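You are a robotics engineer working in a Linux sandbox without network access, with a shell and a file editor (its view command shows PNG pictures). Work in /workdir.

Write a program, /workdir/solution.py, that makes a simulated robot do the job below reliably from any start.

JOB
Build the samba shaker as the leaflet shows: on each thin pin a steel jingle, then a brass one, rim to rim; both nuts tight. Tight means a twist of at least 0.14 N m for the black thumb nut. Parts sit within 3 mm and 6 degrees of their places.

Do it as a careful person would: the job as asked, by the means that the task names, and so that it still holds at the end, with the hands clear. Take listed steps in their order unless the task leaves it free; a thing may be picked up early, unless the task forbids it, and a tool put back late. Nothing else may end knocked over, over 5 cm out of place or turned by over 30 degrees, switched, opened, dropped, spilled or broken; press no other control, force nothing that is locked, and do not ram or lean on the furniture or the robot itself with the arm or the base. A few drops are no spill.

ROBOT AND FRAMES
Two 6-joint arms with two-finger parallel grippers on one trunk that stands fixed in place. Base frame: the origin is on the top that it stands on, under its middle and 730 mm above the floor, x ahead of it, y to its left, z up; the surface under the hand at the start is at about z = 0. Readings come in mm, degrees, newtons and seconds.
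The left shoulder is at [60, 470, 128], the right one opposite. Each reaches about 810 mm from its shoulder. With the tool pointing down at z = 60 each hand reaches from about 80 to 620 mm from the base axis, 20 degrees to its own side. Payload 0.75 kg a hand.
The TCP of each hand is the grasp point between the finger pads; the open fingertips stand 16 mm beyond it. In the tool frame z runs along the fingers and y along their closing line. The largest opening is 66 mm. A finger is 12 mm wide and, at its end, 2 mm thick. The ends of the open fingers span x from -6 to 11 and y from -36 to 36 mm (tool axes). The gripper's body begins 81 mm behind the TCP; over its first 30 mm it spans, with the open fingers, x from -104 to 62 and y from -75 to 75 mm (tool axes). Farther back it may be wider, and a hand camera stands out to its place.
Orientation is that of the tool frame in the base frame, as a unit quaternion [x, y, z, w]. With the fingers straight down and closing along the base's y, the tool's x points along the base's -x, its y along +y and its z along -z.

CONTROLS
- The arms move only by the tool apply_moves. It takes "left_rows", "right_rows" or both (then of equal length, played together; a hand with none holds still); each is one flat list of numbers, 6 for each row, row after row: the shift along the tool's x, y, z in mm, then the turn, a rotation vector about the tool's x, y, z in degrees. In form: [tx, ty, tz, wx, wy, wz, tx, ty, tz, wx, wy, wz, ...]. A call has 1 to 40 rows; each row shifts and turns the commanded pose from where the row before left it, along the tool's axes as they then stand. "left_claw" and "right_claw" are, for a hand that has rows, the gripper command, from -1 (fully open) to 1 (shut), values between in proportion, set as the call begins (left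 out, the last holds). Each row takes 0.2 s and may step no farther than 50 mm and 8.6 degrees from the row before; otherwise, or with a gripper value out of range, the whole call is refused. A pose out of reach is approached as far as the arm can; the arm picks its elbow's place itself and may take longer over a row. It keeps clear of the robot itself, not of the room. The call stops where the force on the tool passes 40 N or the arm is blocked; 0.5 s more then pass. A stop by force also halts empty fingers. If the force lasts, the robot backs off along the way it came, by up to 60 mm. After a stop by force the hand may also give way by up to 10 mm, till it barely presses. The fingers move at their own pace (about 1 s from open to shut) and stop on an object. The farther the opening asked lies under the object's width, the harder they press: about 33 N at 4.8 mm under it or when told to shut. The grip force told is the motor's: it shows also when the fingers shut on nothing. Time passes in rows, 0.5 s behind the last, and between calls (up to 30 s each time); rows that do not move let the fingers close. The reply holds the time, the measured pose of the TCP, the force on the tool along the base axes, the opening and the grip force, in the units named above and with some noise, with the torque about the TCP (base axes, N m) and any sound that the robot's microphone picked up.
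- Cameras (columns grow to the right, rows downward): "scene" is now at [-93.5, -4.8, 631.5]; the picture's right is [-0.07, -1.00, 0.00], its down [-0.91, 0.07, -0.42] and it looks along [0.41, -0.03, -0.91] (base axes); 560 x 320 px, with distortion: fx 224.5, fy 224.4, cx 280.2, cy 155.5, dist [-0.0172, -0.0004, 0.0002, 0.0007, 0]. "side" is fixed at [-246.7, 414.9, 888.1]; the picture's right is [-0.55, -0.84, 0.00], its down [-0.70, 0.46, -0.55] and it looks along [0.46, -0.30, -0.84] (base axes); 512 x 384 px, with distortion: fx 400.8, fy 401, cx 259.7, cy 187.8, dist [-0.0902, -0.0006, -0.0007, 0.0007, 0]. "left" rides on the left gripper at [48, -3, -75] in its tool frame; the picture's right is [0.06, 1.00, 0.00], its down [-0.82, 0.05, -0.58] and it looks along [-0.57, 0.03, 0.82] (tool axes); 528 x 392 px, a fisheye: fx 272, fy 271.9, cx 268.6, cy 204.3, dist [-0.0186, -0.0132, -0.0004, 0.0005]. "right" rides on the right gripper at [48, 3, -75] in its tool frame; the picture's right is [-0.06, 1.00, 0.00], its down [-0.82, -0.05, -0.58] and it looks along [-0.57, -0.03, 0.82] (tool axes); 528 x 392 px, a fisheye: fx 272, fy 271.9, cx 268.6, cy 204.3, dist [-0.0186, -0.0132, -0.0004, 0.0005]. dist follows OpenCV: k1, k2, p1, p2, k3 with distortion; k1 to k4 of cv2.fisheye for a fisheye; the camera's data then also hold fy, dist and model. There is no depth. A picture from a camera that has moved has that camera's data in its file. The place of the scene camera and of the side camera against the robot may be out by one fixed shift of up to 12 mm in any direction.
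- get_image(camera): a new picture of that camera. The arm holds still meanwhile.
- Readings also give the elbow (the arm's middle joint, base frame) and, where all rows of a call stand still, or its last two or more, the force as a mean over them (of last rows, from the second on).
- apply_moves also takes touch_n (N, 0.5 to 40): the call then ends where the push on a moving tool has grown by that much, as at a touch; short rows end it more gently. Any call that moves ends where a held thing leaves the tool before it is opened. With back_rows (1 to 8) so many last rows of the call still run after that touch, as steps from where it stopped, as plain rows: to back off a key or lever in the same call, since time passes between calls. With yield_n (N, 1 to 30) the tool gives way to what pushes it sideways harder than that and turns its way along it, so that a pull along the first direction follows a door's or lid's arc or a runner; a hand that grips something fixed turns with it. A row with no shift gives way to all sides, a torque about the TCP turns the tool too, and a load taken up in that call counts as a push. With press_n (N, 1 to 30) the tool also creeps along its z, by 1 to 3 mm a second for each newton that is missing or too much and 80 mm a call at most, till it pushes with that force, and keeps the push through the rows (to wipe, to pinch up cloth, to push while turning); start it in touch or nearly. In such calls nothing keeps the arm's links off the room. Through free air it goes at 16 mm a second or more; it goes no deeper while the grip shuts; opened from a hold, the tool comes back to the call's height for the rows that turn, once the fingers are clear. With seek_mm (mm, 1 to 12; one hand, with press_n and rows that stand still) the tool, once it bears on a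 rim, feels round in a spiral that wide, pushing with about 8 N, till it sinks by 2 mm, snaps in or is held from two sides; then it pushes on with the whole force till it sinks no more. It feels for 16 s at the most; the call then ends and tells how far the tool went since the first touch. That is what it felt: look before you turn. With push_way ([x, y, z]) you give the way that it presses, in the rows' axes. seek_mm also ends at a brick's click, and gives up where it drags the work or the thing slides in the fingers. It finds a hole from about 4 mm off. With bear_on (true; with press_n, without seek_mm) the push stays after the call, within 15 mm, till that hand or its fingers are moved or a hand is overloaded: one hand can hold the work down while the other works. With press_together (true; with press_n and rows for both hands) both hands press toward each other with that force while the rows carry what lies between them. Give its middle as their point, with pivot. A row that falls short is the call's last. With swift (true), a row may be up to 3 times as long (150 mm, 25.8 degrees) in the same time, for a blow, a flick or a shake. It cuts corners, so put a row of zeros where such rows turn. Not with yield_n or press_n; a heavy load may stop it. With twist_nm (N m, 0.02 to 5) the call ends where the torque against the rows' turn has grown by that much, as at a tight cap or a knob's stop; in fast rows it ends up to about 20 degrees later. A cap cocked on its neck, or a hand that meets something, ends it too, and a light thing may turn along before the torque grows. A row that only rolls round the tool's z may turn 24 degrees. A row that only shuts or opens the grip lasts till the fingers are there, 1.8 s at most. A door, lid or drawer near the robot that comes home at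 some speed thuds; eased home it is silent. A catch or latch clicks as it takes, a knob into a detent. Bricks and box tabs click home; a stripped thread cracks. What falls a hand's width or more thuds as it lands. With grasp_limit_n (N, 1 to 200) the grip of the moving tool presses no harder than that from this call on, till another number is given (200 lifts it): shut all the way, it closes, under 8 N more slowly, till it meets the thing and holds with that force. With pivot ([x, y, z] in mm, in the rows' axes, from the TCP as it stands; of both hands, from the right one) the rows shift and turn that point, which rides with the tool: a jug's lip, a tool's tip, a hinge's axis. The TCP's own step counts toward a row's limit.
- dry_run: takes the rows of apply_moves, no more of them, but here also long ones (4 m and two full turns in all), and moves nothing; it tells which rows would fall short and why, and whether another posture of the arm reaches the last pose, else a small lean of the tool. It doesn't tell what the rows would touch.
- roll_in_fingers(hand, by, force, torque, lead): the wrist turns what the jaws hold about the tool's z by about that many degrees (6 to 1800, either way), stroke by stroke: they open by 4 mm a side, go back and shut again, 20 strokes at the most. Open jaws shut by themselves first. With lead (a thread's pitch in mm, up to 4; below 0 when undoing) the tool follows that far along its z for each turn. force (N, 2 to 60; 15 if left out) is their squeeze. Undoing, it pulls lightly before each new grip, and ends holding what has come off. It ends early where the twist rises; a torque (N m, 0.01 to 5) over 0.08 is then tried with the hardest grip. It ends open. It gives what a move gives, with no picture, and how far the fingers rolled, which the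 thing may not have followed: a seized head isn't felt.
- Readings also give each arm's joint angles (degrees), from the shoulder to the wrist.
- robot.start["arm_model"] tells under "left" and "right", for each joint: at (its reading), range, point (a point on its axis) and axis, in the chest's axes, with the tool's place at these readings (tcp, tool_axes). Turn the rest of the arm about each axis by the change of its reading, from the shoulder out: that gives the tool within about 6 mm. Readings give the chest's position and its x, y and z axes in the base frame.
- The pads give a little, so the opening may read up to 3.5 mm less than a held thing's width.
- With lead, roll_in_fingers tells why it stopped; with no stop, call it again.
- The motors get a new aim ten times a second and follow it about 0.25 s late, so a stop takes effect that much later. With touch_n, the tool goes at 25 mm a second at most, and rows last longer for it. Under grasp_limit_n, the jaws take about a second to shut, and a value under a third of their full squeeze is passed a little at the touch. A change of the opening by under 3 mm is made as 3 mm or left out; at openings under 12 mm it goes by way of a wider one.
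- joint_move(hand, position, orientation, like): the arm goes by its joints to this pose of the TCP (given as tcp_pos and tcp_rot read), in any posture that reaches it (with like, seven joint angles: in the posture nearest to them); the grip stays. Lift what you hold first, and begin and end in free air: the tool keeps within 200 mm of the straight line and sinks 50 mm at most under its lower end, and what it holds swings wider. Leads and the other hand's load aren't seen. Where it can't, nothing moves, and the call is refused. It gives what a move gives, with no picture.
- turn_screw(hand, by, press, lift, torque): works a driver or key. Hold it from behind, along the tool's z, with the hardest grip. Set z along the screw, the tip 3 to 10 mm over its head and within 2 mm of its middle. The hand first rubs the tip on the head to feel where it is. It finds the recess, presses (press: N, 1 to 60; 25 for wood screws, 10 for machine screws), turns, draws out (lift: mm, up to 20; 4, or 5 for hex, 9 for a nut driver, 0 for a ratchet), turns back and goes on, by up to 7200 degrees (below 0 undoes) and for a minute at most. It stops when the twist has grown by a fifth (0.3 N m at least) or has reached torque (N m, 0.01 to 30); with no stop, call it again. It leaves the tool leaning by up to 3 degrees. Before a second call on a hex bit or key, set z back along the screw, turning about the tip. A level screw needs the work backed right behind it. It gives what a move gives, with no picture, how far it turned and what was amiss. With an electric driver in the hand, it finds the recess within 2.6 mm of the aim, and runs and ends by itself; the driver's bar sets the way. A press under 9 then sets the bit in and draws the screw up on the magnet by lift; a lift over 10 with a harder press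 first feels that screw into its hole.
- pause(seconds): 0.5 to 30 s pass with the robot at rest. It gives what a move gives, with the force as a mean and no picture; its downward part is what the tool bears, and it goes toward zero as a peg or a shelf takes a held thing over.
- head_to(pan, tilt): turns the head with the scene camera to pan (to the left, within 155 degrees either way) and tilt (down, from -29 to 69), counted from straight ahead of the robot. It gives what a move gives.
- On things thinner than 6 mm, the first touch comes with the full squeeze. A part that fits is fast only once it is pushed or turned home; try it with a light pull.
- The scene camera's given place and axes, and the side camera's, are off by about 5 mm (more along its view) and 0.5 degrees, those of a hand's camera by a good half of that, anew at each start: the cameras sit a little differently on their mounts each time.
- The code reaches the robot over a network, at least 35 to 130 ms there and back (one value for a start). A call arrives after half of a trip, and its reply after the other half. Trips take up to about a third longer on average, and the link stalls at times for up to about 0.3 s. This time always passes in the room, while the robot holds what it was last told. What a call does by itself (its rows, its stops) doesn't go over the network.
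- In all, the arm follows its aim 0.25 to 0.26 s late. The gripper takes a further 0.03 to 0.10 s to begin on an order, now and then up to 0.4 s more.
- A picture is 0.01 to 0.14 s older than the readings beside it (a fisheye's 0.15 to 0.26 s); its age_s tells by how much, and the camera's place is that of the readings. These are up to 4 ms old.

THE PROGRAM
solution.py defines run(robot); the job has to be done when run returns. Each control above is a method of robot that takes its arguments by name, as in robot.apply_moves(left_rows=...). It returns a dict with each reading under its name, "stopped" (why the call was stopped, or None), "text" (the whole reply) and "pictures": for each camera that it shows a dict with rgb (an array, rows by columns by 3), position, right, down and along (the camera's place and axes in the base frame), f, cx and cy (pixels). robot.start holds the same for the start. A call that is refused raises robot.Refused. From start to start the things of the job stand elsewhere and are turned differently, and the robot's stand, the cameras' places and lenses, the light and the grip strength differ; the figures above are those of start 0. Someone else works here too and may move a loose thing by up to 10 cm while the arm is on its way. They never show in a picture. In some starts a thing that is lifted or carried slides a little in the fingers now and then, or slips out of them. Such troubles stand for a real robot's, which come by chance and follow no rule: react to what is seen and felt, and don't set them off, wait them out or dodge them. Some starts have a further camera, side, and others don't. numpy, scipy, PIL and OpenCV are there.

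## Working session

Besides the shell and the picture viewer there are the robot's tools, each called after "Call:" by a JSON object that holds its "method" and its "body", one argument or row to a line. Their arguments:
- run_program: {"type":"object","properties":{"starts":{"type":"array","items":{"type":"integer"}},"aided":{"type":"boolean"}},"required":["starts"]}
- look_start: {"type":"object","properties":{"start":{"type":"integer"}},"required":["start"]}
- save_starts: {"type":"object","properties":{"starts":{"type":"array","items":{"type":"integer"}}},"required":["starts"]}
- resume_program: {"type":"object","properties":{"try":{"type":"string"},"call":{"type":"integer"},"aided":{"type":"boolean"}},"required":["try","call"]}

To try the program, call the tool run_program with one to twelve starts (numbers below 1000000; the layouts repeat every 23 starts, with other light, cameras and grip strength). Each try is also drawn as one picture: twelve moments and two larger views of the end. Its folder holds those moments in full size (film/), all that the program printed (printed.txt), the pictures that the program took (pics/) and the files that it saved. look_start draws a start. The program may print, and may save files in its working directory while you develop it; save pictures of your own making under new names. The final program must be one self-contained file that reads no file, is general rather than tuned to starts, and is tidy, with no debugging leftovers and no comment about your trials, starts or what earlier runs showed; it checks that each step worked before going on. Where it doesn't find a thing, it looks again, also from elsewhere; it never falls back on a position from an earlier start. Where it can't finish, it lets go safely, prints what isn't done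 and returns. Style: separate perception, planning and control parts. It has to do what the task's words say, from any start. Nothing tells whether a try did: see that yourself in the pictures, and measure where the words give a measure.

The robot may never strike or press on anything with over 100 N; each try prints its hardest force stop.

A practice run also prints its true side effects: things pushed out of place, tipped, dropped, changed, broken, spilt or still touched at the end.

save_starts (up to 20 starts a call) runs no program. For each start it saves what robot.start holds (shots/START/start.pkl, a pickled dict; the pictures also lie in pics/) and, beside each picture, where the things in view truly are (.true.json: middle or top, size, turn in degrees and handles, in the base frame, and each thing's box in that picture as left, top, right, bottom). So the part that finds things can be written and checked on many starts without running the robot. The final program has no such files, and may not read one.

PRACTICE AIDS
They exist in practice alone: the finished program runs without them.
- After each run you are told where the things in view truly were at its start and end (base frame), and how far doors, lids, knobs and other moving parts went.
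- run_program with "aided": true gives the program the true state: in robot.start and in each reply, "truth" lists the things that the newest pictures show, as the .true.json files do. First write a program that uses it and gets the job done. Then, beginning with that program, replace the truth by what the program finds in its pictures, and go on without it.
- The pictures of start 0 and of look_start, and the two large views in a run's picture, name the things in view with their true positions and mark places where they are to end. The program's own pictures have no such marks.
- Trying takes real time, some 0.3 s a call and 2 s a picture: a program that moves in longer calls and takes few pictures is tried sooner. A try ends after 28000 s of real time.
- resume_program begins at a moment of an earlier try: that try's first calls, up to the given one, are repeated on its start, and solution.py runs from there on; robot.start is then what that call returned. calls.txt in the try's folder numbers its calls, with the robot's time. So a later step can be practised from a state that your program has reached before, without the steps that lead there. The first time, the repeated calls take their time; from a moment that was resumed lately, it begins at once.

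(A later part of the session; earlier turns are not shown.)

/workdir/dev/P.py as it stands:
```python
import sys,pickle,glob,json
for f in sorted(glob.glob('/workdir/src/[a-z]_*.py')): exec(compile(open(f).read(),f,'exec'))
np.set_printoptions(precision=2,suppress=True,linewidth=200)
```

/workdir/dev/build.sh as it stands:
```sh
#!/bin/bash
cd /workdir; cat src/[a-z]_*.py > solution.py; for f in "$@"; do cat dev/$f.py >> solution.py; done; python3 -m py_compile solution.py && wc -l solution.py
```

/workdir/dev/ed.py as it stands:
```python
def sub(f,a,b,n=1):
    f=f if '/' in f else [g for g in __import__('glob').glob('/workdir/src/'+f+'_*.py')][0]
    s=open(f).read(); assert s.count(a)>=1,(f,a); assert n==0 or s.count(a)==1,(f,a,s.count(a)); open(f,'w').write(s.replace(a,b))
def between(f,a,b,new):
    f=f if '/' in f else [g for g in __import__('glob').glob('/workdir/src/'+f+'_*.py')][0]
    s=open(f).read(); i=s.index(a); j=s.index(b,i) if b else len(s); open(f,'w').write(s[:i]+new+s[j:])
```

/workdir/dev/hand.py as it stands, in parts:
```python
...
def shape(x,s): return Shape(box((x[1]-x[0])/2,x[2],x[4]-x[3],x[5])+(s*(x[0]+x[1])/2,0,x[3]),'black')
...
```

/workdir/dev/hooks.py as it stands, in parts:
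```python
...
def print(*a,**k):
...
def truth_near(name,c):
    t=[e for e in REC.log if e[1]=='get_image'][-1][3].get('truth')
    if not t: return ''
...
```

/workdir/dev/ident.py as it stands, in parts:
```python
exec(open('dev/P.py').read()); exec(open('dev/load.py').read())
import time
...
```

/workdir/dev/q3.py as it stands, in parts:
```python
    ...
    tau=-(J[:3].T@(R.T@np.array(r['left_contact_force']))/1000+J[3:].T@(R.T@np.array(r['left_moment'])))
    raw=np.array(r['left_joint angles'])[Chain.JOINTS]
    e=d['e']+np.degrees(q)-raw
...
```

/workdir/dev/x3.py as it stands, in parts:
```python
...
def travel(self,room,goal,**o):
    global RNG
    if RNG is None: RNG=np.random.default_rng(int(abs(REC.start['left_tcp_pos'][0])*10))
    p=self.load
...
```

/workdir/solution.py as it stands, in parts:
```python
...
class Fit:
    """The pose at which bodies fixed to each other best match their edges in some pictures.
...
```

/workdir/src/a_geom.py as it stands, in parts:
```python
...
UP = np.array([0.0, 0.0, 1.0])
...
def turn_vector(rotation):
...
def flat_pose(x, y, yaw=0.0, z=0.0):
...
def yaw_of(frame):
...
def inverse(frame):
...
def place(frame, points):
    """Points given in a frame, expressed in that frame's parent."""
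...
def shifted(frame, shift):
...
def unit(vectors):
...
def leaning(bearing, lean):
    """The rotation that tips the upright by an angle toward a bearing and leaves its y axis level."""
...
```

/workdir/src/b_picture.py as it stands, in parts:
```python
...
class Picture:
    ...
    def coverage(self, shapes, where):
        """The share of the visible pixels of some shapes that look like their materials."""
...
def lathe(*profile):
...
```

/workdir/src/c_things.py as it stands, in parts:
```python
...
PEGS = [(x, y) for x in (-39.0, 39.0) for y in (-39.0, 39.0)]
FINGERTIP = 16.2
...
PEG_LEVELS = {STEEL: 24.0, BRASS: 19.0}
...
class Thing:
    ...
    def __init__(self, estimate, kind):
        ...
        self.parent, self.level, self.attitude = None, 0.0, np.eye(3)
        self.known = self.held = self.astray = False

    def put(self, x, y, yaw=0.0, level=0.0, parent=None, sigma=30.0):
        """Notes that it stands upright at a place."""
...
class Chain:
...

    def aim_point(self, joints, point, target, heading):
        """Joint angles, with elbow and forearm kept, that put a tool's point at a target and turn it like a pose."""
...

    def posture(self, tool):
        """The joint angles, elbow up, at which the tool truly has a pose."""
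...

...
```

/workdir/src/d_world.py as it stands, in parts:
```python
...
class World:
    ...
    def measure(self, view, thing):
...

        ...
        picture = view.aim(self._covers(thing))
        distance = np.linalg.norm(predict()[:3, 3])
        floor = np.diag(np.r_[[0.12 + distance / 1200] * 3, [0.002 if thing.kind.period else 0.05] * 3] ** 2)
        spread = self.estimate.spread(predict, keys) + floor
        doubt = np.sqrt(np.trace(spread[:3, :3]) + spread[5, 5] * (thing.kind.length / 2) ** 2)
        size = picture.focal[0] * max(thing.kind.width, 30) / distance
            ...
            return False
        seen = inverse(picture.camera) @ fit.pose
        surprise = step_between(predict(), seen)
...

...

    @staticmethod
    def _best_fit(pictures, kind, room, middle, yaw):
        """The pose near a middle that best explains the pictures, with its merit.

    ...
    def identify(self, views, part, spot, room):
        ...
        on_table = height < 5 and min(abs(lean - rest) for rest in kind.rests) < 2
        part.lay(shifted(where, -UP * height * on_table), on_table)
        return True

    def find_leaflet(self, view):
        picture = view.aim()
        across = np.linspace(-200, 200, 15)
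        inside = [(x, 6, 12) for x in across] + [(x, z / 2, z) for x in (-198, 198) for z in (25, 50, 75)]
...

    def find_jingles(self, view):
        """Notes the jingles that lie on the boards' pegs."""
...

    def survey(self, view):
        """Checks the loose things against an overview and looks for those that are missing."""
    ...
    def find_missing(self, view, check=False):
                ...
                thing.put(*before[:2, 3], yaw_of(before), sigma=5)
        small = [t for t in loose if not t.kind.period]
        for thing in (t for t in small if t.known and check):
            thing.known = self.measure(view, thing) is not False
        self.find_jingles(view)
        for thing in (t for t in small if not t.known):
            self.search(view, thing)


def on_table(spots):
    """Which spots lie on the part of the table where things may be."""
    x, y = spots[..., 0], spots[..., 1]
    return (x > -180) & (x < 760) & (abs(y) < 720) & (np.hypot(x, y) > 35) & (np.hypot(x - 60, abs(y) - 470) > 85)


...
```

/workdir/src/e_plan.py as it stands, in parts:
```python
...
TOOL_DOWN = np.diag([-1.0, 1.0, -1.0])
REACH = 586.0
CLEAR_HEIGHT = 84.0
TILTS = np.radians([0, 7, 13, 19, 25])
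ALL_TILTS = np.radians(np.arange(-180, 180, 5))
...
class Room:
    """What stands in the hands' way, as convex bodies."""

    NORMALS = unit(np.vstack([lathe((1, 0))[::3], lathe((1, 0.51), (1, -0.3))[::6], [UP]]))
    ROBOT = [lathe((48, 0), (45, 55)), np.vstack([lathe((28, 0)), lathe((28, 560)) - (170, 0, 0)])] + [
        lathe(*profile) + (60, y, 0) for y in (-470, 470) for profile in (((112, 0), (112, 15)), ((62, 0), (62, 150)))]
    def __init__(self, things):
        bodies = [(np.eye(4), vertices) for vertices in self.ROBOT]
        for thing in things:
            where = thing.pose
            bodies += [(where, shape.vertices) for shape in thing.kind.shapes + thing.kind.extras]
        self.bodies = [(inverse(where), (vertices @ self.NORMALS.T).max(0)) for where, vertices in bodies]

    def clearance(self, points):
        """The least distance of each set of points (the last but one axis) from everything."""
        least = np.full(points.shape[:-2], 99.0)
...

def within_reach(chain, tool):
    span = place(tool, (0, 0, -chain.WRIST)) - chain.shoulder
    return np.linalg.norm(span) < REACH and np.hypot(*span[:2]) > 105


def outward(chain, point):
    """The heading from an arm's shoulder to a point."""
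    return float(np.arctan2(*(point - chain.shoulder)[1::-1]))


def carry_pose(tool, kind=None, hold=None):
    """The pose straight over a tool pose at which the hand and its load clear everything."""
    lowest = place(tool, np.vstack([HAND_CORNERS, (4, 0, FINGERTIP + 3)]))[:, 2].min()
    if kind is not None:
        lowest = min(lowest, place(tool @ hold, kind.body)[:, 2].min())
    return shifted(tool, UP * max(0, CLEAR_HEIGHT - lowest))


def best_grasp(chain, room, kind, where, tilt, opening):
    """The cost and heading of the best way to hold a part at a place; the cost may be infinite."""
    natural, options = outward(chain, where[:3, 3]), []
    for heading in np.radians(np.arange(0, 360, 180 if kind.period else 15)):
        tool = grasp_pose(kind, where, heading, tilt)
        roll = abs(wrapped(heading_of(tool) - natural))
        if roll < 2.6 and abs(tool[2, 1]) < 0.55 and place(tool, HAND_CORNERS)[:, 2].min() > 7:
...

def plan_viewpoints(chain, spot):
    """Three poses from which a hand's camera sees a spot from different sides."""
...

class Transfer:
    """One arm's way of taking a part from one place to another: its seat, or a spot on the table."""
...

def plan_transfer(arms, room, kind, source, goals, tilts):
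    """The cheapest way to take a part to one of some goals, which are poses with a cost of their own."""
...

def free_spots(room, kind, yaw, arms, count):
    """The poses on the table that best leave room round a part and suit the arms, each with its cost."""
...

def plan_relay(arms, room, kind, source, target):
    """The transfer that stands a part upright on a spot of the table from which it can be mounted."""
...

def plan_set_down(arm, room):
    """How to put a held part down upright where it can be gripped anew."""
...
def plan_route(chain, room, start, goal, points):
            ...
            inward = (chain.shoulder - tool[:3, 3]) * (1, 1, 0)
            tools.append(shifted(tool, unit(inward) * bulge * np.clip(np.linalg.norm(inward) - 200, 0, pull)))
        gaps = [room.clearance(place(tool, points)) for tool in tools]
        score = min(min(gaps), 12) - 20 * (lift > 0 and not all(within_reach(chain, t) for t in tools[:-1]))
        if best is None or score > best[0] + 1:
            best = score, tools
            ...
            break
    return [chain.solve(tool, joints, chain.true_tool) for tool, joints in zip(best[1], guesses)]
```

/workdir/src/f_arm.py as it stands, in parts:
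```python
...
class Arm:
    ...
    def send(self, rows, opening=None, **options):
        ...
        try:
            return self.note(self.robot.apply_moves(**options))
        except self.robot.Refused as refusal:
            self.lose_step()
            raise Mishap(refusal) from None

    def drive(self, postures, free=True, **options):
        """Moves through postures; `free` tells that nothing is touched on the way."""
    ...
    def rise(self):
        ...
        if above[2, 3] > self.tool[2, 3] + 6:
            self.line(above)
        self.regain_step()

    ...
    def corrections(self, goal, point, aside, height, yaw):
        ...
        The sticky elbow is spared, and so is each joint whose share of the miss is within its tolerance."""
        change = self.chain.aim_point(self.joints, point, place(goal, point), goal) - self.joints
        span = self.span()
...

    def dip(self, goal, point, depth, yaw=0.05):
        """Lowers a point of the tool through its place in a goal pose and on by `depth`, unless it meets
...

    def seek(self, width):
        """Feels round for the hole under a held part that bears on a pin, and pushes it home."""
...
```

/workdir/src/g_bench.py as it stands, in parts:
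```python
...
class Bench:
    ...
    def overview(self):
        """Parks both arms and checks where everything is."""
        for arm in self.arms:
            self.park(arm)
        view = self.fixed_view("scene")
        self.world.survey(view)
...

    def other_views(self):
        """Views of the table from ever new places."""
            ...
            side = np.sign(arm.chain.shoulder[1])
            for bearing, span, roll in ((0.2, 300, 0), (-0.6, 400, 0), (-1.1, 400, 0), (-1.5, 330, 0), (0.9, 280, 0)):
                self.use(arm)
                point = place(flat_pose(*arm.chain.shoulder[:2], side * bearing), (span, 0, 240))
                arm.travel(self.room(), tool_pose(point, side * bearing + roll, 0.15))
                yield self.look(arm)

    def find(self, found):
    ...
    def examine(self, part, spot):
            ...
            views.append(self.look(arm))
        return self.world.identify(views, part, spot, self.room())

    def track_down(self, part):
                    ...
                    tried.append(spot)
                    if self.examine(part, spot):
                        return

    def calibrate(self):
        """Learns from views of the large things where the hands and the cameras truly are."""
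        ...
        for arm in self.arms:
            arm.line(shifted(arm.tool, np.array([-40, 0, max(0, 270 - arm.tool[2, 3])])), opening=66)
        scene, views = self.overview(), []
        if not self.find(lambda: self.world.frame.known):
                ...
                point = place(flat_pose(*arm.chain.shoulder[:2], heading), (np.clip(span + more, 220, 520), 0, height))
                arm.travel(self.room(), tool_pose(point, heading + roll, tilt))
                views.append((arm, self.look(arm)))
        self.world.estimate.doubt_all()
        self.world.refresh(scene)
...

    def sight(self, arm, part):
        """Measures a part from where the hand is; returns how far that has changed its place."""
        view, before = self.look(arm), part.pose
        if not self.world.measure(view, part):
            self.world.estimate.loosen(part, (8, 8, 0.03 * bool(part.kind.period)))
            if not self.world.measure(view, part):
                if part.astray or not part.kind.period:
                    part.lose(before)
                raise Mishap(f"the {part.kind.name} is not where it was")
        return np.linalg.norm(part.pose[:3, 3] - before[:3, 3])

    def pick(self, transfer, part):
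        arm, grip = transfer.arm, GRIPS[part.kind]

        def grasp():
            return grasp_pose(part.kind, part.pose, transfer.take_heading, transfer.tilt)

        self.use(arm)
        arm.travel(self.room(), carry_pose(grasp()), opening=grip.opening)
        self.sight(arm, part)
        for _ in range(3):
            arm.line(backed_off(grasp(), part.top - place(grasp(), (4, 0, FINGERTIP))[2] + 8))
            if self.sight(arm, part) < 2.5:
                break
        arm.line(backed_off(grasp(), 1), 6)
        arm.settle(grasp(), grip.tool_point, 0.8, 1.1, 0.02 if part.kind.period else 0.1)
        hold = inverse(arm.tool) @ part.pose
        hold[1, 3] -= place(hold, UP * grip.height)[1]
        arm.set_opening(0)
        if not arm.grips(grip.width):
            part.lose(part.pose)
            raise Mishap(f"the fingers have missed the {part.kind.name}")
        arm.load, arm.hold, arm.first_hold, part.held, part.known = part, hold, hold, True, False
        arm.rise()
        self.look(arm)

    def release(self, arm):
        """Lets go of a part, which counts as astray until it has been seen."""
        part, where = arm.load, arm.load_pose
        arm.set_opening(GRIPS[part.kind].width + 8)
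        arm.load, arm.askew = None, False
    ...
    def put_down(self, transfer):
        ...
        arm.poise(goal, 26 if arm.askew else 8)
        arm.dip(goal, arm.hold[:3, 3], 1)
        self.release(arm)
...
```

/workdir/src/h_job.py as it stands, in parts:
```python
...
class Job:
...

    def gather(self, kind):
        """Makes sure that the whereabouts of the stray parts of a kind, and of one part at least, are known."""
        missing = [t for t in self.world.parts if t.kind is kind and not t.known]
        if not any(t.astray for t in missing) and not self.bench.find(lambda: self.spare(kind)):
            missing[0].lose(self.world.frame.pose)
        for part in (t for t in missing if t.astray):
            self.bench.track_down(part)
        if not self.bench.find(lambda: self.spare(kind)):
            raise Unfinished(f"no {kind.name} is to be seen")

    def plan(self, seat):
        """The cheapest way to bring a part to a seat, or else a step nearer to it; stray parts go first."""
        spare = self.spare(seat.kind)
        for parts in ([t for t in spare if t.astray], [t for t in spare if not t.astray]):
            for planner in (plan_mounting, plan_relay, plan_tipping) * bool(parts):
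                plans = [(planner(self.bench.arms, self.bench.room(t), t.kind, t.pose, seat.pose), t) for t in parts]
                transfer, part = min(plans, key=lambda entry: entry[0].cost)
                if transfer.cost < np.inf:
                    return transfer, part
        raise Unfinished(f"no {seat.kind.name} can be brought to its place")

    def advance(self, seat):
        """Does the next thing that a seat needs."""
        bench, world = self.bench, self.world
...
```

```bash
cd /workdir && cat > dev/q6.py <<'E'
exec(open('dev/P.py').read())
L=pickle.load(open(f'runs/023_start3/log.pkl','rb'))
for e in L['log']:
    if 1995<=e[0]<=2010 and e[1] not in('pause','get_image'): print(e[0],e[1],[(k[0],len(v)//6) for k,v in e[2].items() if 'rows' in k],e[3].get('left_joint angles'),e[3].get('left_tcp_pos'),[l for l in e[3]['text'].split('\n') if 'reach' in l])
print(np.array(e[2]['left_rows']).reshape(-1,6) if 0 else '')
e=[e for e in L['log'] if e[0]==2010][0]; print(np.array(e[2]['left_rows']).reshape(-1,6)[::3])
import collections
for f in sorted(glob.glob('runs/02*/log.pkl')):
    L=pickle.load(open(f,'rb')); print(f,[(e[0],l[l.index('(')+1:][:70]) for e in L['log'] for l in e[3]['text'].split('\n') if 'out of reach' in l][:8])
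E
python3 dev/q6.py | cut -c1-900
```

```text
1995 apply_moves [('l', 13)] [34.1, 2.8, 0.0, 85.0, 0.2, 83.5, -2.5] [394.3, 242.7, 238.5] []
1998 apply_moves [('l', 8)] [62.9, 2.2, 0.0, 85.0, 0.3, 83.6, -2.5] [242.5, 111.4, 242.9] []
2001 apply_moves [('l', 17)] [86.6, 19.6, 0.0, 84.8, 0.0, 74.5, -78.0] [86.6, 19.7, 116.3] ["left hand out of reach, approached as far as the arm can: row 17 (row 17: the arm would meet the robot's body; short by 13.0 mm and 4.0 degrees)"]
2004 apply_moves [('l', 15)] [90.0, 19.7, 0.0, 84.4, 0.2, 74.5, -12.7] [59.1, 17.0, 117.9] ["left hand out of reach, approached as far as the arm can: row 14 (row 14: the arm would meet the robot's body; short by 3.0 mm and 5.0 degrees)"]
2007 apply_moves [('l', 16)] [90.0, 19.7, 0.0, 84.3, 0.2, 74.6, -7.0] [59.1, 16.9, 118.3] ["left hand out of reach, approached as far as the arm can: row 4 (row 4: the arm would meet the robot's body; short by 3.0 mm and 5.0 degrees)"]
2010 apply_moves [('l', 16)] [65.8, 42.0, 0.0, 15.0, 7.7, 121.5, -99.4] [244.9, 3.8, 276.1] ['left hand out of reach, approached as far as the arm can: row 14 (row 14: joint 5 at its end (1 is at the shoulder); short by 11.0 mm and 1.0 degrees)']

[[ -3.18   7.88  -7.84   0.17  -0.09   7.58]
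 [  0.89   8.72  -7.12   0.11  -0.16   7.58]
 [  4.94   7.52  -6.35   0.03  -0.19   7.58]
 [  7.99   4.52  -5.56  -0.06  -0.18   7.58]
 [ 18.33   2.2  -22.23  -0.15  -1.21  -1.46]
 [-29.88   5.3   14.55  -0.16  -1.34  -1.43]]
runs/020_start3/log.pkl []
runs/021_start3/log.pkl []
runs/022_start1/log.pkl []
runs/022_start3/log.pkl []
runs/022_start4/log.pkl []
runs/022_start5/log.pkl []
runs/022_start6/log.pkl []
runs/022_start7/log.pkl []
runs/023_start0/log.pkl []
runs/023_start11/log.pkl [(1378, "row 35: the arm would meet the robot's body; short by 3.0 mm and 1.0 d"), (1381, "row 1: the arm would meet the robot's body; short by 14.0 mm and 1.0 d"), (1384, 'row 1: the arm is stretched; short by 17.0 mm and 2.0 degrees)'), (1385, 'row 1: the arm is stretched; short by 16.0 mm and 6.0 degrees)'), (1488, 'row 1: joint 6 at its end (1 is at the shoulder); short by 3.0 mm and ')]
runs/023_start2/log.pkl []
runs/023_start3/log.pkl [(490, "row 1: the arm can't take that pose from this posture; short by 0.0 mm"), (1416, "row 1: the arm would meet the robot's body; short by 12.0 mm and 1.0 d"), (1419, "row 1: the arm would meet the robot's body; short by 29.0 mm and 1.0 d"), (1420, "row 1: the arm would meet the robot's body; short by 29.0 mm and 2.0 d"), (1423, "row 1: the arm would meet the robot's body; short by 9.0 mm and 9.0 de"), (1713, "row 17: the arm would meet the robot's body; short by 8.0 mm and 3.0 d"), (1716, "row 13: the arm would meet the robot's body; short by 2.0 mm and 4.0 d"), (1719, "row 4: the arm would meet the robot's body; short by 3.0 mm and 5.0 de")]
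```

```bash
cd /workdir && cat > dev/q6.py <<'E'
exec(open('dev/P.py').read())
room=Room([])
for f in sorted(glob.glob('runs/02[23]*/log.pkl')):
    L=pickle.load(open(f,'rb')); E=Estimate(); C={s:Chain(E,L['start'],s) for s in('left','right')}; best=[]
    for e in L['log']:
        if e[1]!='apply_moves': continue
        s='left' if 'left_rows' in e[2] else 'right'; r=e[3]; T=pose(r[s+'_tcp_pos'],Rotation.from_quat(r[s+'_tcp_rot']).as_matrix())
        pts=place(T,hand_points(r[s+'_grip_width'])); w=place(T,(0,0,-200)); el=np.array(r[s+'_elbow'])
        arm=np.linspace(el,w,12)
        g=[(place(l,pts)@room.NORMALS.T-x).max(-1).min() for l,x in room.bodies]; ga=[(place(l,arm)@room.NORMALS.T-x).max(-1).min() for l,x in room.bodies[:2]]
        line='%d %s tcp %s wrist %s q0 %.0f hand %s arm %s'%(e[0],s[0],T[:3,3].round(),w.round(),r[s+'_joint angles'][0],np.round(g[:2]),np.round(ga))+' own %.0f'%min(g[2:])
        if "robot's body" in r['text']: print('  MEET',line)
        else: best.append((min(g[:2]),min(ga),min(g[2:]),line))
    if best:
        print(f)
        for i in range(3): print('    ok',min(best,key=lambda b:b[i])[3])
E
python3 dev/q6.py | cut -c1-200 | grep -E "MEET|023|022_start[15]" -A3; python3 dev/m.py m1 1.6 2 start0/pics/000_side.png start0/pics/000_scene.png
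```

```text
runs/022_start1/log.pkl
    ok 383 l tcp [123. 123. 110.] wrist [126. 120. 310.] q0 79 hand [121.  58.] arm [255. 145.] own 219
    ok 383 l tcp [123. 123. 110.] wrist [126. 120. 310.] q0 79 hand [121.  58.] arm [255. 145.] own 219
    ok 315 r tcp [ 224. -507.   30.] wrist [ 229. -506.  230.] q0 -12 hand [419. 439.] arm [496. 431.] own 38
--
runs/022_start5/log.pkl
    ok 55 r tcp [123.   4. 106.] wrist [115.  -2. 305.] q0 83 hand [56. 15.] arm [250. 113.] own 300
    ok 63 r tcp [121.   8.  22.] wrist [117.   1. 222.] q0 83 hand [24. 15.] arm [167.  86.] own 262
    ok 504 r tcp [ 134. -330.   26.] wrist [ 129. -334.  226.] q0 63 hand [218. 235.] arm [335. 330.] own 26
--
runs/023_start0/log.pkl
    ok 5 r tcp [351. -25. 201.] wrist [354. -20. 401.] q0 57 hand [310. 256.] arm [354. 274.] own 396
    ok 5 r tcp [351. -25. 201.] wrist [354. -20. 401.] q0 57 hand [310. 256.] arm [354. 274.] own 396
    ok 8 r tcp [ 246. -597.  258.] wrist [ 246. -597.  458.] q0 -34 hand [565. 539.] arm [510. 401.] own 170
  MEET 1378 r tcp [122. 138. 105.] wrist [  5.  94. 261.] q0 96 hand [49. 24.] arm [206.   4.] own 205
  MEET 1381 r tcp [123. 138. 105.] wrist [  6.  94. 261.] q0 96 hand [49. 25.] arm [206.   5.] own 204
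runs/023_start11/log.pkl
    ok 655 l tcp [ 62.  84. 103.] wrist [ 68.  88. 303.] q0 89 hand [54.  7.] arm [248.  82.] own 253
    ok 1383 r tcp [118. 149. 162.] wrist [  3.  99. 318.] q0 96 hand [105.  30.] arm [203.  18.] own 221
    ok 1489 l tcp [109. 190.  15.] wrist [ 37. 352. 108.] q0 101 hand [151. 171.] arm [304. 322.] own 22
runs/023_start2/log.pkl
    ok 811 r tcp [ 86. -45. 105.] wrist [ 78. -50. 305.] q0 88 hand [39.  1.] arm [250.  80.] own 278
    ok 811 r tcp [ 86. -45. 105.] wrist [ 78. -50. 305.] q0 88 hand [39.  1.] arm [250.  80.] own 278
    ok 373 l tcp [103. 334.  30.] wrist [116. 337. 230.] q0 67 hand [203. 223.] arm [340. 328.] own 13
  MEET 1416 r tcp [  50. -130.   32.] wrist [-123.  -86.  124.] q0 115 hand [-13.  -0.] arm [123.  79.] own 182
  MEET 1419 r tcp [  50. -130.   33.] wrist [-123.  -86.  124.] q0 115 hand [-13.  -1.] arm [123.  79.] own 183
  MEET 1420 r tcp [  49. -129.   31.] wrist [-123.  -85.  125.] q0 115 hand [-13.  -1.] arm [123.  78.] own 183
  MEET 1423 r tcp [  49. -129.   31.] wrist [-123.  -85.  124.] q0 115 hand [-13.  -1.] arm [122.  78.] own 183
  MEET 1713 l tcp [ 88.  20. 114.] wrist [ 87.  23. 314.] q0 86 hand [ 60. -23.] arm [259.  92.] own 303
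  MEET 1716 l tcp [ 61.  16. 113.] wrist [ 62.  22. 313.] q0 90 hand [ 42. -24.] arm [258.  69.] own 314
  MEET 1719 l tcp [ 62.  16. 113.] wrist [ 63.  21. 313.] q0 90 hand [ 42. -28.] arm [258.  70.] own 315
  MEET 1838 l tcp [ 87.  18. 118.] wrist [ 87.  22. 318.] q0 87 hand [ 60. -21.] arm [263.  94.] own 304
  MEET 1841 l tcp [ 59.  17. 118.] wrist [ 61.  21. 318.] q0 90 hand [ 47. -25.] arm [263.  71.] own 316
  MEET 1844 l tcp [ 59.  16. 119.] wrist [ 60.  21. 319.] q0 90 hand [ 47. -28.] arm [264.  70.] own 318
  MEET 2001 l tcp [ 87.  20. 116.] wrist [ 86.  24. 316.] q0 87 hand [ 60. -22.] arm [261.  93.] own 302
  MEET 2004 l tcp [ 59.  17. 118.] wrist [ 60.  22. 318.] q0 90 hand [ 46. -26.] arm [263.  70.] own 316
  MEET 2007 l tcp [ 59.  17. 118.] wrist [ 60.  22. 318.] q0 90 hand [ 47. -27.] arm [263.  70.] own 317
runs/023_start3/log.pkl
    ok 1415 r tcp [  50. -130.   21.] wrist [-121.  -90.  117.] q0 115 hand [-14.   3.] arm [121.  83.] own 175
    ok 1425 r tcp [  50. -136.  111.] wrist [-121.  -90.  205.] q0 115 hand [46. -0.] arm [161.  62.] own 206
    ok 2015 r tcp [ 247. -420.  106.] wrist [ 242. -413.  305.] q0 17 hand [367. 384.] arm [475. 433.] own 58
```

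View /workdir/view/m1.png

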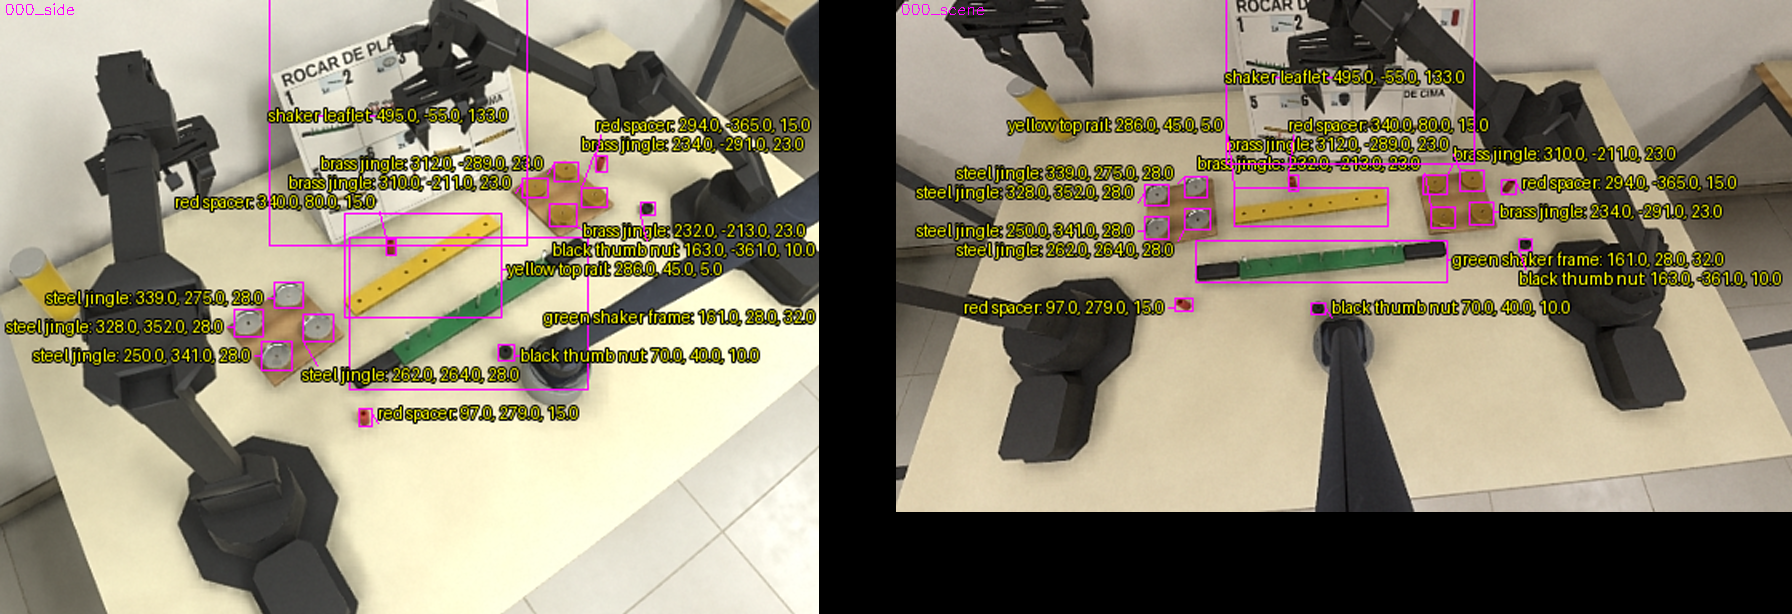

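```bash
cd /workdir && cat > /tmp/e3.py <<'E'
exec(open('dev/ed.py').read())
# ---- kinematics
between('c','    def aim_point(','    def posture(','''    def aim_point(self, joints, point, goal):
        """Joint angles, with elbow and forearm kept, that put a tool's point at its place in a goal pose."""
        joints, used, weights = joints.copy(), [0, 1, 4, 5], np.array([1, 1, 1, 25, 25, 300])
        for _ in range(2):
            tool, jacobian = self.true_tool(joints), self.jacobian(joints)
            spins = tool[:3, :3] @ jacobian[3:]
            slopes = np.vstack([tool[:3, :3] @ jacobian[:3] + np.cross(spins.T, tool[:3, :3] @ point).T, spins])
            miss = np.r_[place(goal, point) - place(tool, point), turn_vector(goal[:3, :3] @ tool[:3, :3].T)]
            joints[used] += np.linalg.lstsq(slopes[:, used] * weights[:, None], miss * weights, rcond=None)[0]
        return joints

''')
sub('f','self.chain.aim_point(self.joints, point, place(goal, point), goal)','self.chain.aim_point(self.joints, point, goal)')
sub('c','''        self.known = self.held = self.astray = False
''','''        self.known = self.held = self.astray = False
        self.failed_grasps = []
''')
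# ---- room
between('e','        for thing in things:\n            where = thing.pose','        self.bodies =','''        for thing in things:
            kind, where = thing.kind, thing.pose
            if kind.period:
                bodies += [(where, shape.vertices) for shape in kind.shapes + kind.extras]
            else:
                bodies.append((np.eye(4), place(where, kind.body)))
''')
sub('e','"""What stands in the hands\' way, as convex bodies."""','"""What stands in the hands\' way, as convex bodies that reach down to the table."""')
sub('e','ROBOT = [lathe((48, 0), (45, 55)),','ROBOT = [lathe((48, 0), (53, 58)),')
between('e','def within_reach(','def outward(','''def within_reach(chain, tool):
    """Whether the wrist is neither too far nor too near, and the forearm keeps off the mast."""
    span = place(tool, (0, 0, -chain.WRIST)) - chain.shoulder
    to_mast = MAST - chain.shoulder[:2]
    passing = span[:2] * np.clip(to_mast @ span[:2] / (span[:2] @ span[:2]), 0, 1)
    return np.linalg.norm(span) < REACH and np.hypot(*span[:2]) > 105 and np.linalg.norm(to_mast - passing) > 92


def reined_in(chain, tool, reach=REACH + 10):
    """The tool drawn toward the shoulder as far as the arm's length asks for."""
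    span = place(tool, (0, 0, -chain.WRIST)) - chain.shoulder
    longest = np.sqrt(max(reach ** 2 - span[2] ** 2, 200 ** 2))
    return shifted(tool, span * (1, 1, 0) * min(0, longest / np.hypot(*span[:2]) - 1))


def drawn_clear(chain, room, tool):
    """The nearest pose toward the shoulder at which an open hand is in reach and clear of everything."""
    inward = (chain.shoulder - tool[:3, 3]) * (1, 1, 0)
    options = [shifted(tool, unit(inward) * pull) for pull in np.arange(0, max(np.linalg.norm(inward) - 170, 1), 15)]
    return next((option for option in options if within_reach(chain, option)
                 and room.clearance(place(option, hand_points(66))) > 10), options[-1])


''')
sub('e','REACH = 586.0\n','REACH = 586.0\nMAST = np.array([-55.0, 0.0])\n')
between('e','def plan_viewpoints(','class Transfer:','''def plan_viewpoints(chain, room, spot):
    """Poses from which a hand's camera sees a spot from three sides and from above."""
    natural = outward(chain, spot[:3, 3])
    span = max(np.linalg.norm((spot[:3, 3] - chain.shoulder)[:2]), 220)
    over = place(flat_pose(*chain.shoulder[:2], natural), (span, 0, CLEAR_HEIGHT + 22))
    return [drawn_clear(chain, room, tool_pose(over, natural + side, tool_point=(-short, 0, 0)))
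            for side, short in ((-1.3, 60), (-0.3, 60), (0.5, 0), (1.3, 60))]


''')
between('e','def plan_transfer(','def free_spots(','')
between('e','def plan_relay(','def plan_set_down(','''class TransferPlanner:
    """The ways of bringing one part nearer to a target; grasps like those that have failed on it cost more."""

    def __init__(self, arms, room, part, target):
        self.arms, self.room, self.part, self.kind, self.target = arms, room, part, part.kind, target

    def cheapest(self, source, goals, tilts):
        """The best transfer to one of some goals, which are poses with a cost of their own."""
        best, grip = Transfer(), GRIPS[self.kind]
        for arm, tilt in itertools.product(self.arms, tilts):
            taking, take = best_grasp(arm.chain, self.room, self.kind, source, tilt, grip.opening)
            taking += 6 * sum(t.arm is arm and abs(t.tilt - tilt) < 0.15 for t in self.part.failed_grasps)
            for goal, cost in goals:
                cost += taking + sum(np.linalg.norm(p[:3, 3] - arm.chain.shoulder) for p in (source, goal)) / 400
                if cost < best.cost:
                    giving, give = best_grasp(arm.chain, self.room, self.kind, goal, tilt, grip.width + 8)
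                    if cost + giving < best.cost:
                        best = Transfer(cost + giving, arm, tilt, take, give, goal)
        return best

    def mounting(self):
        """Takes the part straight to its seat."""
        transfer = self.cheapest(self.part.pose, [(self.target, 0)], TILTS)
        transfer.spot = None
        return transfer

    def relay(self):
        """Stands the part upright on a spot of the table from which it can be mounted."""
        spots = [entry for users in [self.arms] + [[arm] for arm in self.arms]
                 for entry in free_spots(self.room, self.kind, yaw_of(self.target), users, 3 * len(users))]
        goals = [(spot, cost + self.cheapest(spot, [(self.target, 0)], TILTS).cost) for spot, cost in spots]
        return self.cheapest(self.part.pose, goals, TILTS if self.part.pose[2, 2] > 0.99 else ALL_TILTS)

    def tipping(self):
        """Lays a fallen part on its side, with room to right it; a jingle is let go on edge and tips over."""
        if self.part.pose[2, 2] > 0.7:
            return Transfer()
        lean, heights = (np.radians(65), (45, 58)) if self.kind in PEG_LEVELS else (np.pi / 2, (self.kind.width / 2,))
        goals = [(pose(spot[:3, 3] + UP * height, leaning(outward(arm.chain, spot[:3, 3]) + bearing, lean)), cost + height)
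                 for arm in self.arms for spot, cost in free_spots(self.room, self.kind, 0, [arm], 3)
                 for bearing, height in itertools.product((-1.3, 1.3), heights)]
        return self.cheapest(self.part.pose, goals, ALL_TILTS)


''')
sub('e','''            tools.append(shifted(tool, unit(inward) * bulge * np.clip(np.linalg.norm(inward) - 200, 0, pull)))
        gaps = [room.clearance(place(tool, points)) for tool in tools]
        score = min(min(gaps), 12) - 20 * (lift > 0 and not all(within_reach(chain, t) for t in tools[:-1]))
''','''            tool = shifted(tool, unit(inward) * bulge * np.clip(np.linalg.norm(inward) - 200, 0, pull))
            tools.append(reined_in(chain, tool) if share < 1 else goal)
        gaps = [room.clearance(place(tool, points)) for tool in tools]
        score = min(min(gaps), 12)
''')
sub('e','''    return [chain.solve(tool, joints, chain.true_tool) for tool, joints in zip(best[1], guesses)]''','''    route = [chain.solve(tool, joints, chain.true_tool) for tool, joints in zip(best[1], guesses)]
    return [joints if chain.attains(joints, tool) else guess for joints, tool, guess in zip(route, best[1], guesses)]''')
# ---- arm
sub('f','''        try:
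            return self.note(self.robot.apply_moves(**options))
        except self.robot.Refused as refusal:
            self.lose_step()
            raise Mishap(refusal) from None
''','''        try:
            reply = self.note(self.robot.apply_moves(**options))
        except self.robot.Refused as refusal:
            self.lose_step()
            raise Mishap(refusal) from None
        if f"{self.side} hand out of reach" in reply["text"] and np.any(rows):
            self.lose_step()
            raise Mishap(f"the {self.side} arm has fallen short of its aim")
        return reply
''')
sub('f','            self.line(above)\n','            self.line(reined_in(self.chain, above))\n')
between('f','    def dip(','    def seek(','''    def dip(self, goal, point, depth, yaw=0.05, patience=1):
        """Lowers a point of the tool through its place in a goal pose and on by `depth`, unless it is held up
        for `patience` steps; each is so short that it presses with a few newtons only. Returns the depth reached."""
        def reached():
            return place(goal, point)[2] - place(self.tool, point)[2]

        stride, stalls = max(3.0, self.span() ** 2 / 41000), 0
        for _ in range(16):
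            before = reached()
            if before > depth or stalls == patience:
                break
            change = self.corrections(shifted(goal, -UP * max(0, before)), point, 0.7, np.inf, yaw)
            aim = self.joints + change + self.SHOULDER * (1 + stalls) * stride / self.span()
            self.drive([aim], free=False)
            stalls = stalls + 1 if reached() < before + 0.7 else 0
        return reached()

''')
# ---- world
between('d','        doubt = np.sqrt(np.trace','        seen = inverse(picture.camera)','''        for slack in (0, 8) if thing.kind.period else (0,):
            wider = spread + np.diag(np.square((slack, slack, 0, 0, 0, slack / 300)))
            doubt = np.sqrt(np.trace(wider[:3, :3]) + wider[5, 5] * (thing.kind.length / 2) ** 2)
            reach = np.clip(2.5 * doubt * scale + 3, 5, max(scale * max(thing.kind.width, 30), 5))
            fit = Fit([picture], thing.kind.shapes, thing.pose, 4 * wider, reach)
            self.last_fit = fit
            if fit.shown < (24 if thing.kind.period else 12):
                return False if slack else None
            if fit.convinces(0.75 if slack else 0.5) and picture.coverage(thing.kind.shapes, fit.pose) > 0.33:
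                break
        else:
            return False
''')
sub('d','''        distance = np.linalg.norm(predict()[:3, 3])
''','''        distance = np.linalg.norm(predict()[:3, 3])
        scale = picture.focal[0] / distance
''')
sub('b','''    @staticmethod
    def _lengthwise(''','''    def convinces(self, support):
        """Whether that share of the edges matches, and the ends too where they show."""
        return self.support >= support and (self.ends_shown < 6 or self.ends_matched >= 0.35 * self.ends_shown)

    @staticmethod
    def _lengthwise(''')
sub('d','''        part.lay(shifted(where, -UP * height * on_table), on_table)
        return True
''','''        part.lay(shifted(where, -UP * height * on_table), on_table)
        for board, peg, place_on_peg in self._pegs(kind):
            if lean < 5 and np.linalg.norm((where - place_on_peg)[:3, 3]) < 4:
                part.put(*peg, level=PEG_LEVELS[kind], parent=board, sigma=0.7)
        return True
''')
between('d','    def find_jingles(','    def survey(','''    def _pegs(self, kind):
        """Each board and peg, with the pose that a jingle has on it."""
        boards = [board for board in self.boards if board.known and kind in PEG_LEVELS]
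        return [(board, peg, board.pose @ flat_pose(*peg, z=PEG_LEVELS[kind])) for board in boards for peg in PEGS]

    def find_jingles(self, view):
        """Notes the jingles that lie on the boards' pegs."""
        picture = view.aim()
        for kind in PEG_LEVELS:
            for board, peg, where in self._pegs(kind):
                spare = [t for t in self.parts if t.kind is kind and not (t.known or t.held or t.astray)]
                taken = any(np.linalg.norm(t.pose[:2, 3] - where[:2, 3]) < 20 for t in self.things)
                if spare and not taken and picture.coverage(kind.shapes, where) > 0.5:
                    spare[0].put(*peg, level=PEG_LEVELS[kind], parent=board, sigma=0.7)

''')
between('d','        small = [t for t in loose if not t.kind.period]','def on_table(','''        small = [t for t in loose if not t.kind.period]
        gone = [(t, t.pose) for t in small if check and t in self.things and self.measure(view, t) is False]
        for thing, _ in gone:
            thing.known = False
        self.find_jingles(view)
        for thing in (t for t in small if not t.known and t.kind not in PEG_LEVELS):
            self.search(view, thing)
        for thing, where in gone:
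            if not thing.known:
                thing.lose(where)


''')
# ---- bench
sub('g','''            for bearing, span, roll in ((0.2, 300, 0), (-0.6, 400, 0), (-1.1, 400, 0), (-1.5, 330, 0), (0.9, 280, 0)):
                self.use(arm)
                point = place(flat_pose(*arm.chain.shoulder[:2], side * bearing), (span, 0, 240))
                arm.travel(self.room(), tool_pose(point, side * bearing + roll, 0.15))
                yield self.look(arm)
''','''            for bearing, span in ((0.2, 300), (-0.6, 400), (-1.1, 400), (-1.5, 330), (-2.0, 330), (0.9, 280)):
                point = place(flat_pose(*arm.chain.shoulder[:2], side * bearing), (span, 0, 240))
                yield self.look_from(arm, tool_pose(point, side * bearing, 0.15))
''')
sub('g','''    def other_views(self):''','''    def look_from(self, arm, viewpoint):
        """A hand camera's view from as near a viewpoint as the arm safely gets."""
        self.use(arm)
        arm.travel(self.room(), drawn_clear(arm.chain, self.room(), viewpoint))
        return self.look(arm)

    def other_views(self):''')
between('g','        self.use(arm)\n        views = []','        return self.world.identify','''        arm.set_opening(66)
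        views = [self.look_from(arm, viewpoint) for viewpoint in plan_viewpoints(arm.chain, spot)]
''')
sub('e','def plan_viewpoints(chain, room, spot):','def plan_viewpoints(chain, spot):')
sub('e','''[drawn_clear(chain, room, tool_pose(over, natural + side, tool_point=(-short, 0, 0)))
            for''','''[tool_pose(over, natural + side, tool_point=(-short, 0, 0))
            for''')
sub('g','''                    if self.examine(part, spot):
                        return
''','''                    if self.examine(part, spot):
                        return
        part.astray = False
''')
sub('g','''            arm.line(shifted(arm.tool, np.array([-40, 0, max(0, 270 - arm.tool[2, 3])])), opening=66)
''','''            inward = (arm.chain.shoulder - arm.tool[:3, 3]) * (1, 1, 0) * max(0, 1 - 330 / arm.span())
            arm.line(shifted(arm.tool, inward + UP * max(0, 260 - arm.tool[2, 3])), opening=66)
''')
sub('g','''        for arm in self.arms:
            self.use(arm)
            near =''','''        for arm in self.arms:
            near =''')
sub('g','''                arm.travel(self.room(), tool_pose(point, heading + roll, tilt))
                views.append((arm, self.look(arm)))
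''','''                views.append((arm, self.look_from(arm, tool_pose(point, heading + roll, tilt))))
''')
between('g','    def sight(','    def release(','''    def sight(self, arm, part):
        """Measures a part from where the hand is, and tells whether its place is borne out.

        A small part that is far from where it was may have been knocked over, and counts as astray."""
        view, before = self.look(arm), part.pose
        if view.found.get(part.parent) is False:
            raise Mishap(f"the {part.parent.kind.name} is not where it was")
        found = self.world.measure(view, part)
        shift = np.linalg.norm((part.pose - before)[:3, 3])
        if found is False or (shift > (4 if part.parent else 9) and not part.kind.period):
            if part.astray or not part.kind.period:
                part.lose(before)
            raise Mishap(f"the {part.kind.name} is not where it was")
        return shift < 2.5 if found else None

    def approach(self, transfer, part):
        """Brings the open fingers round a part."""
        arm, grip = transfer.arm, GRIPS[part.kind]

        def grasp():
            return grasp_pose(part.kind, part.pose, transfer.take_heading, transfer.tilt)

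        self.use(arm)
        arm.travel(self.room(), carry_pose(grasp()), opening=grip.opening)
        sightings = [self.sight(arm, part)]
        while len(sightings) < 2 or (sightings[-1] is False and len(sightings) < 4):
            arm.line(backed_off(grasp(), part.top - place(grasp(), (4, 0, FINGERTIP))[2] + 8))
            sightings.append(self.sight(arm, part))
        if set(sightings) == {None} and not part.astray:
            part.lose(part.pose)
            raise Mishap(f"the {part.kind.name} doesn't show")
        arm.line(backed_off(grasp(), 1), 6)
        arm.settle(grasp(), grip.tool_point, 0.8, 1.1, 0.02 if part.kind.period else 0.1)

    def pick(self, transfer, part):
        arm, grip = transfer.arm, GRIPS[part.kind]
        part.failed_grasps.append(transfer)
        self.approach(transfer, part)
        hold = inverse(arm.tool) @ part.pose
        hold[1, 3] -= place(hold, UP * grip.height)[1]
        arm.set_opening(0)
        if not arm.grips(grip.width):
            part.lose(part.pose)
            raise Mishap(f"the fingers have missed the {part.kind.name}")
        arm.load, arm.hold, arm.first_hold, part.held, part.known = part, hold, hold, True, False
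        part.failed_grasps.clear()
        arm.rise()
        self.look(arm)

''')
sub('g','arm.dip(goal, arm.hold[:3, 3], 1)','arm.dip(goal, arm.hold[:3, 3], 2, patience=2)')
# ---- job
between('h','    def gather(','    def advance(','''    def gather(self, kind):
        """Makes sure that the whereabouts of all stray parts, and of one part of a kind at least, are known."""
        missing = [t for t in self.world.parts if not t.known]
        wanted = [t for t in missing if t.kind is kind]
        if not any(t.astray for t in wanted) and not self.bench.find(lambda: self.spare(kind)):
            wanted[0].lose(self.world.frame.pose)
        for part in self.world.parts:
            if part.astray and not part.known:
                self.bench.track_down(part)
        if not self.spare(kind):
            raise Mishap(f"no {kind.name} is to be seen")

    def plan(self, seat):
        """The cheapest way to bring a part to a seat, or else a step nearer to it; stray parts go first."""
        planners = [TransferPlanner(self.bench.arms, self.bench.room(t), t, seat.pose) for t in self.spare(seat.kind)]
        for group in ([p for p in planners if p.part.astray], [p for p in planners if not p.part.astray]):
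            for way in (TransferPlanner.mounting, TransferPlanner.relay, TransferPlanner.tipping) * bool(group):
                transfer, part = min(((way(p), p.part) for p in group), key=lambda entry: entry[0].cost)
                if transfer.cost < np.inf:
                    return transfer, part
        raise Unfinished(f"no {seat.kind.name} can be brought to its place")

''')
E
python3 /tmp/e3.py && dev/build.sh && sed -n '/def measure(/,/def refresh/p' src/d_world.py
```

```text
2129 solution.py
    def measure(self, view, thing):
        """Fits a thing where it is expected: True if it is there, False if not, None if unseen."""
        def predict():
            return inverse(view.camera()) @ thing.pose

        keys, picture = view.keys + thing.keys, view.aim()
        outlines = [shape.silhouette(thing.pose, picture.camera, 0.05)[0] for shape in thing.kind.shapes]
        if not picture.shows(picture.pixels(np.vstack(outlines))).any():
            return None
        picture = view.aim(self._covers(thing))
        distance = np.linalg.norm(predict()[:3, 3])
        scale = picture.focal[0] / distance
        floor = np.diag(np.r_[[0.12 + distance / 1200] * 3, [0.002 if thing.kind.period else 0.05] * 3] ** 2)
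        spread = self.estimate.spread(predict, keys) + floor
        for slack in (0, 8) if thing.kind.period else (0,):
            wider = spread + np.diag(np.square((slack, slack, 0, 0, 0, slack / 300)))
            doubt = np.sqrt(np.trace(wider[:3, :3]) + wider[5, 5] * (thing.kind.length / 2) ** 2)
            reach = np.clip(2.5 * doubt * scale + 3, 5, max(scale * max(thing.kind.width, 30), 5))
            fit = Fit([picture], thing.kind.shapes, thing.pose, 4 * wider, reach)
            self.last_fit = fit
            if fit.shown < (24 if thing.kind.period else 12):
                return False if slack else None
            if fit.convinces(0.75 if slack else 0.5) and picture.coverage(thing.kind.shapes, fit.pose) > 0.33:
                break
        else:
            return False
        seen = inverse(picture.camera) @ fit.pose
        surprise = step_between(predict(), seen)
        if surprise @ np.linalg.solve(spread, surprise) > 20:
            if thing.kind.period and (fit.shown < 70 or fit.support < 0.75):
                return None
            self.estimate.loosen(thing, abs(surprise[[0, 1, 5]]) + np.hypot(*surprise[:2]) * np.array([1, 1, 0]))
        self.estimate.fuse(predict, keys, seen, fit.information, fit.gradient, floor)
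        return True

    def refresh(self, view):
```

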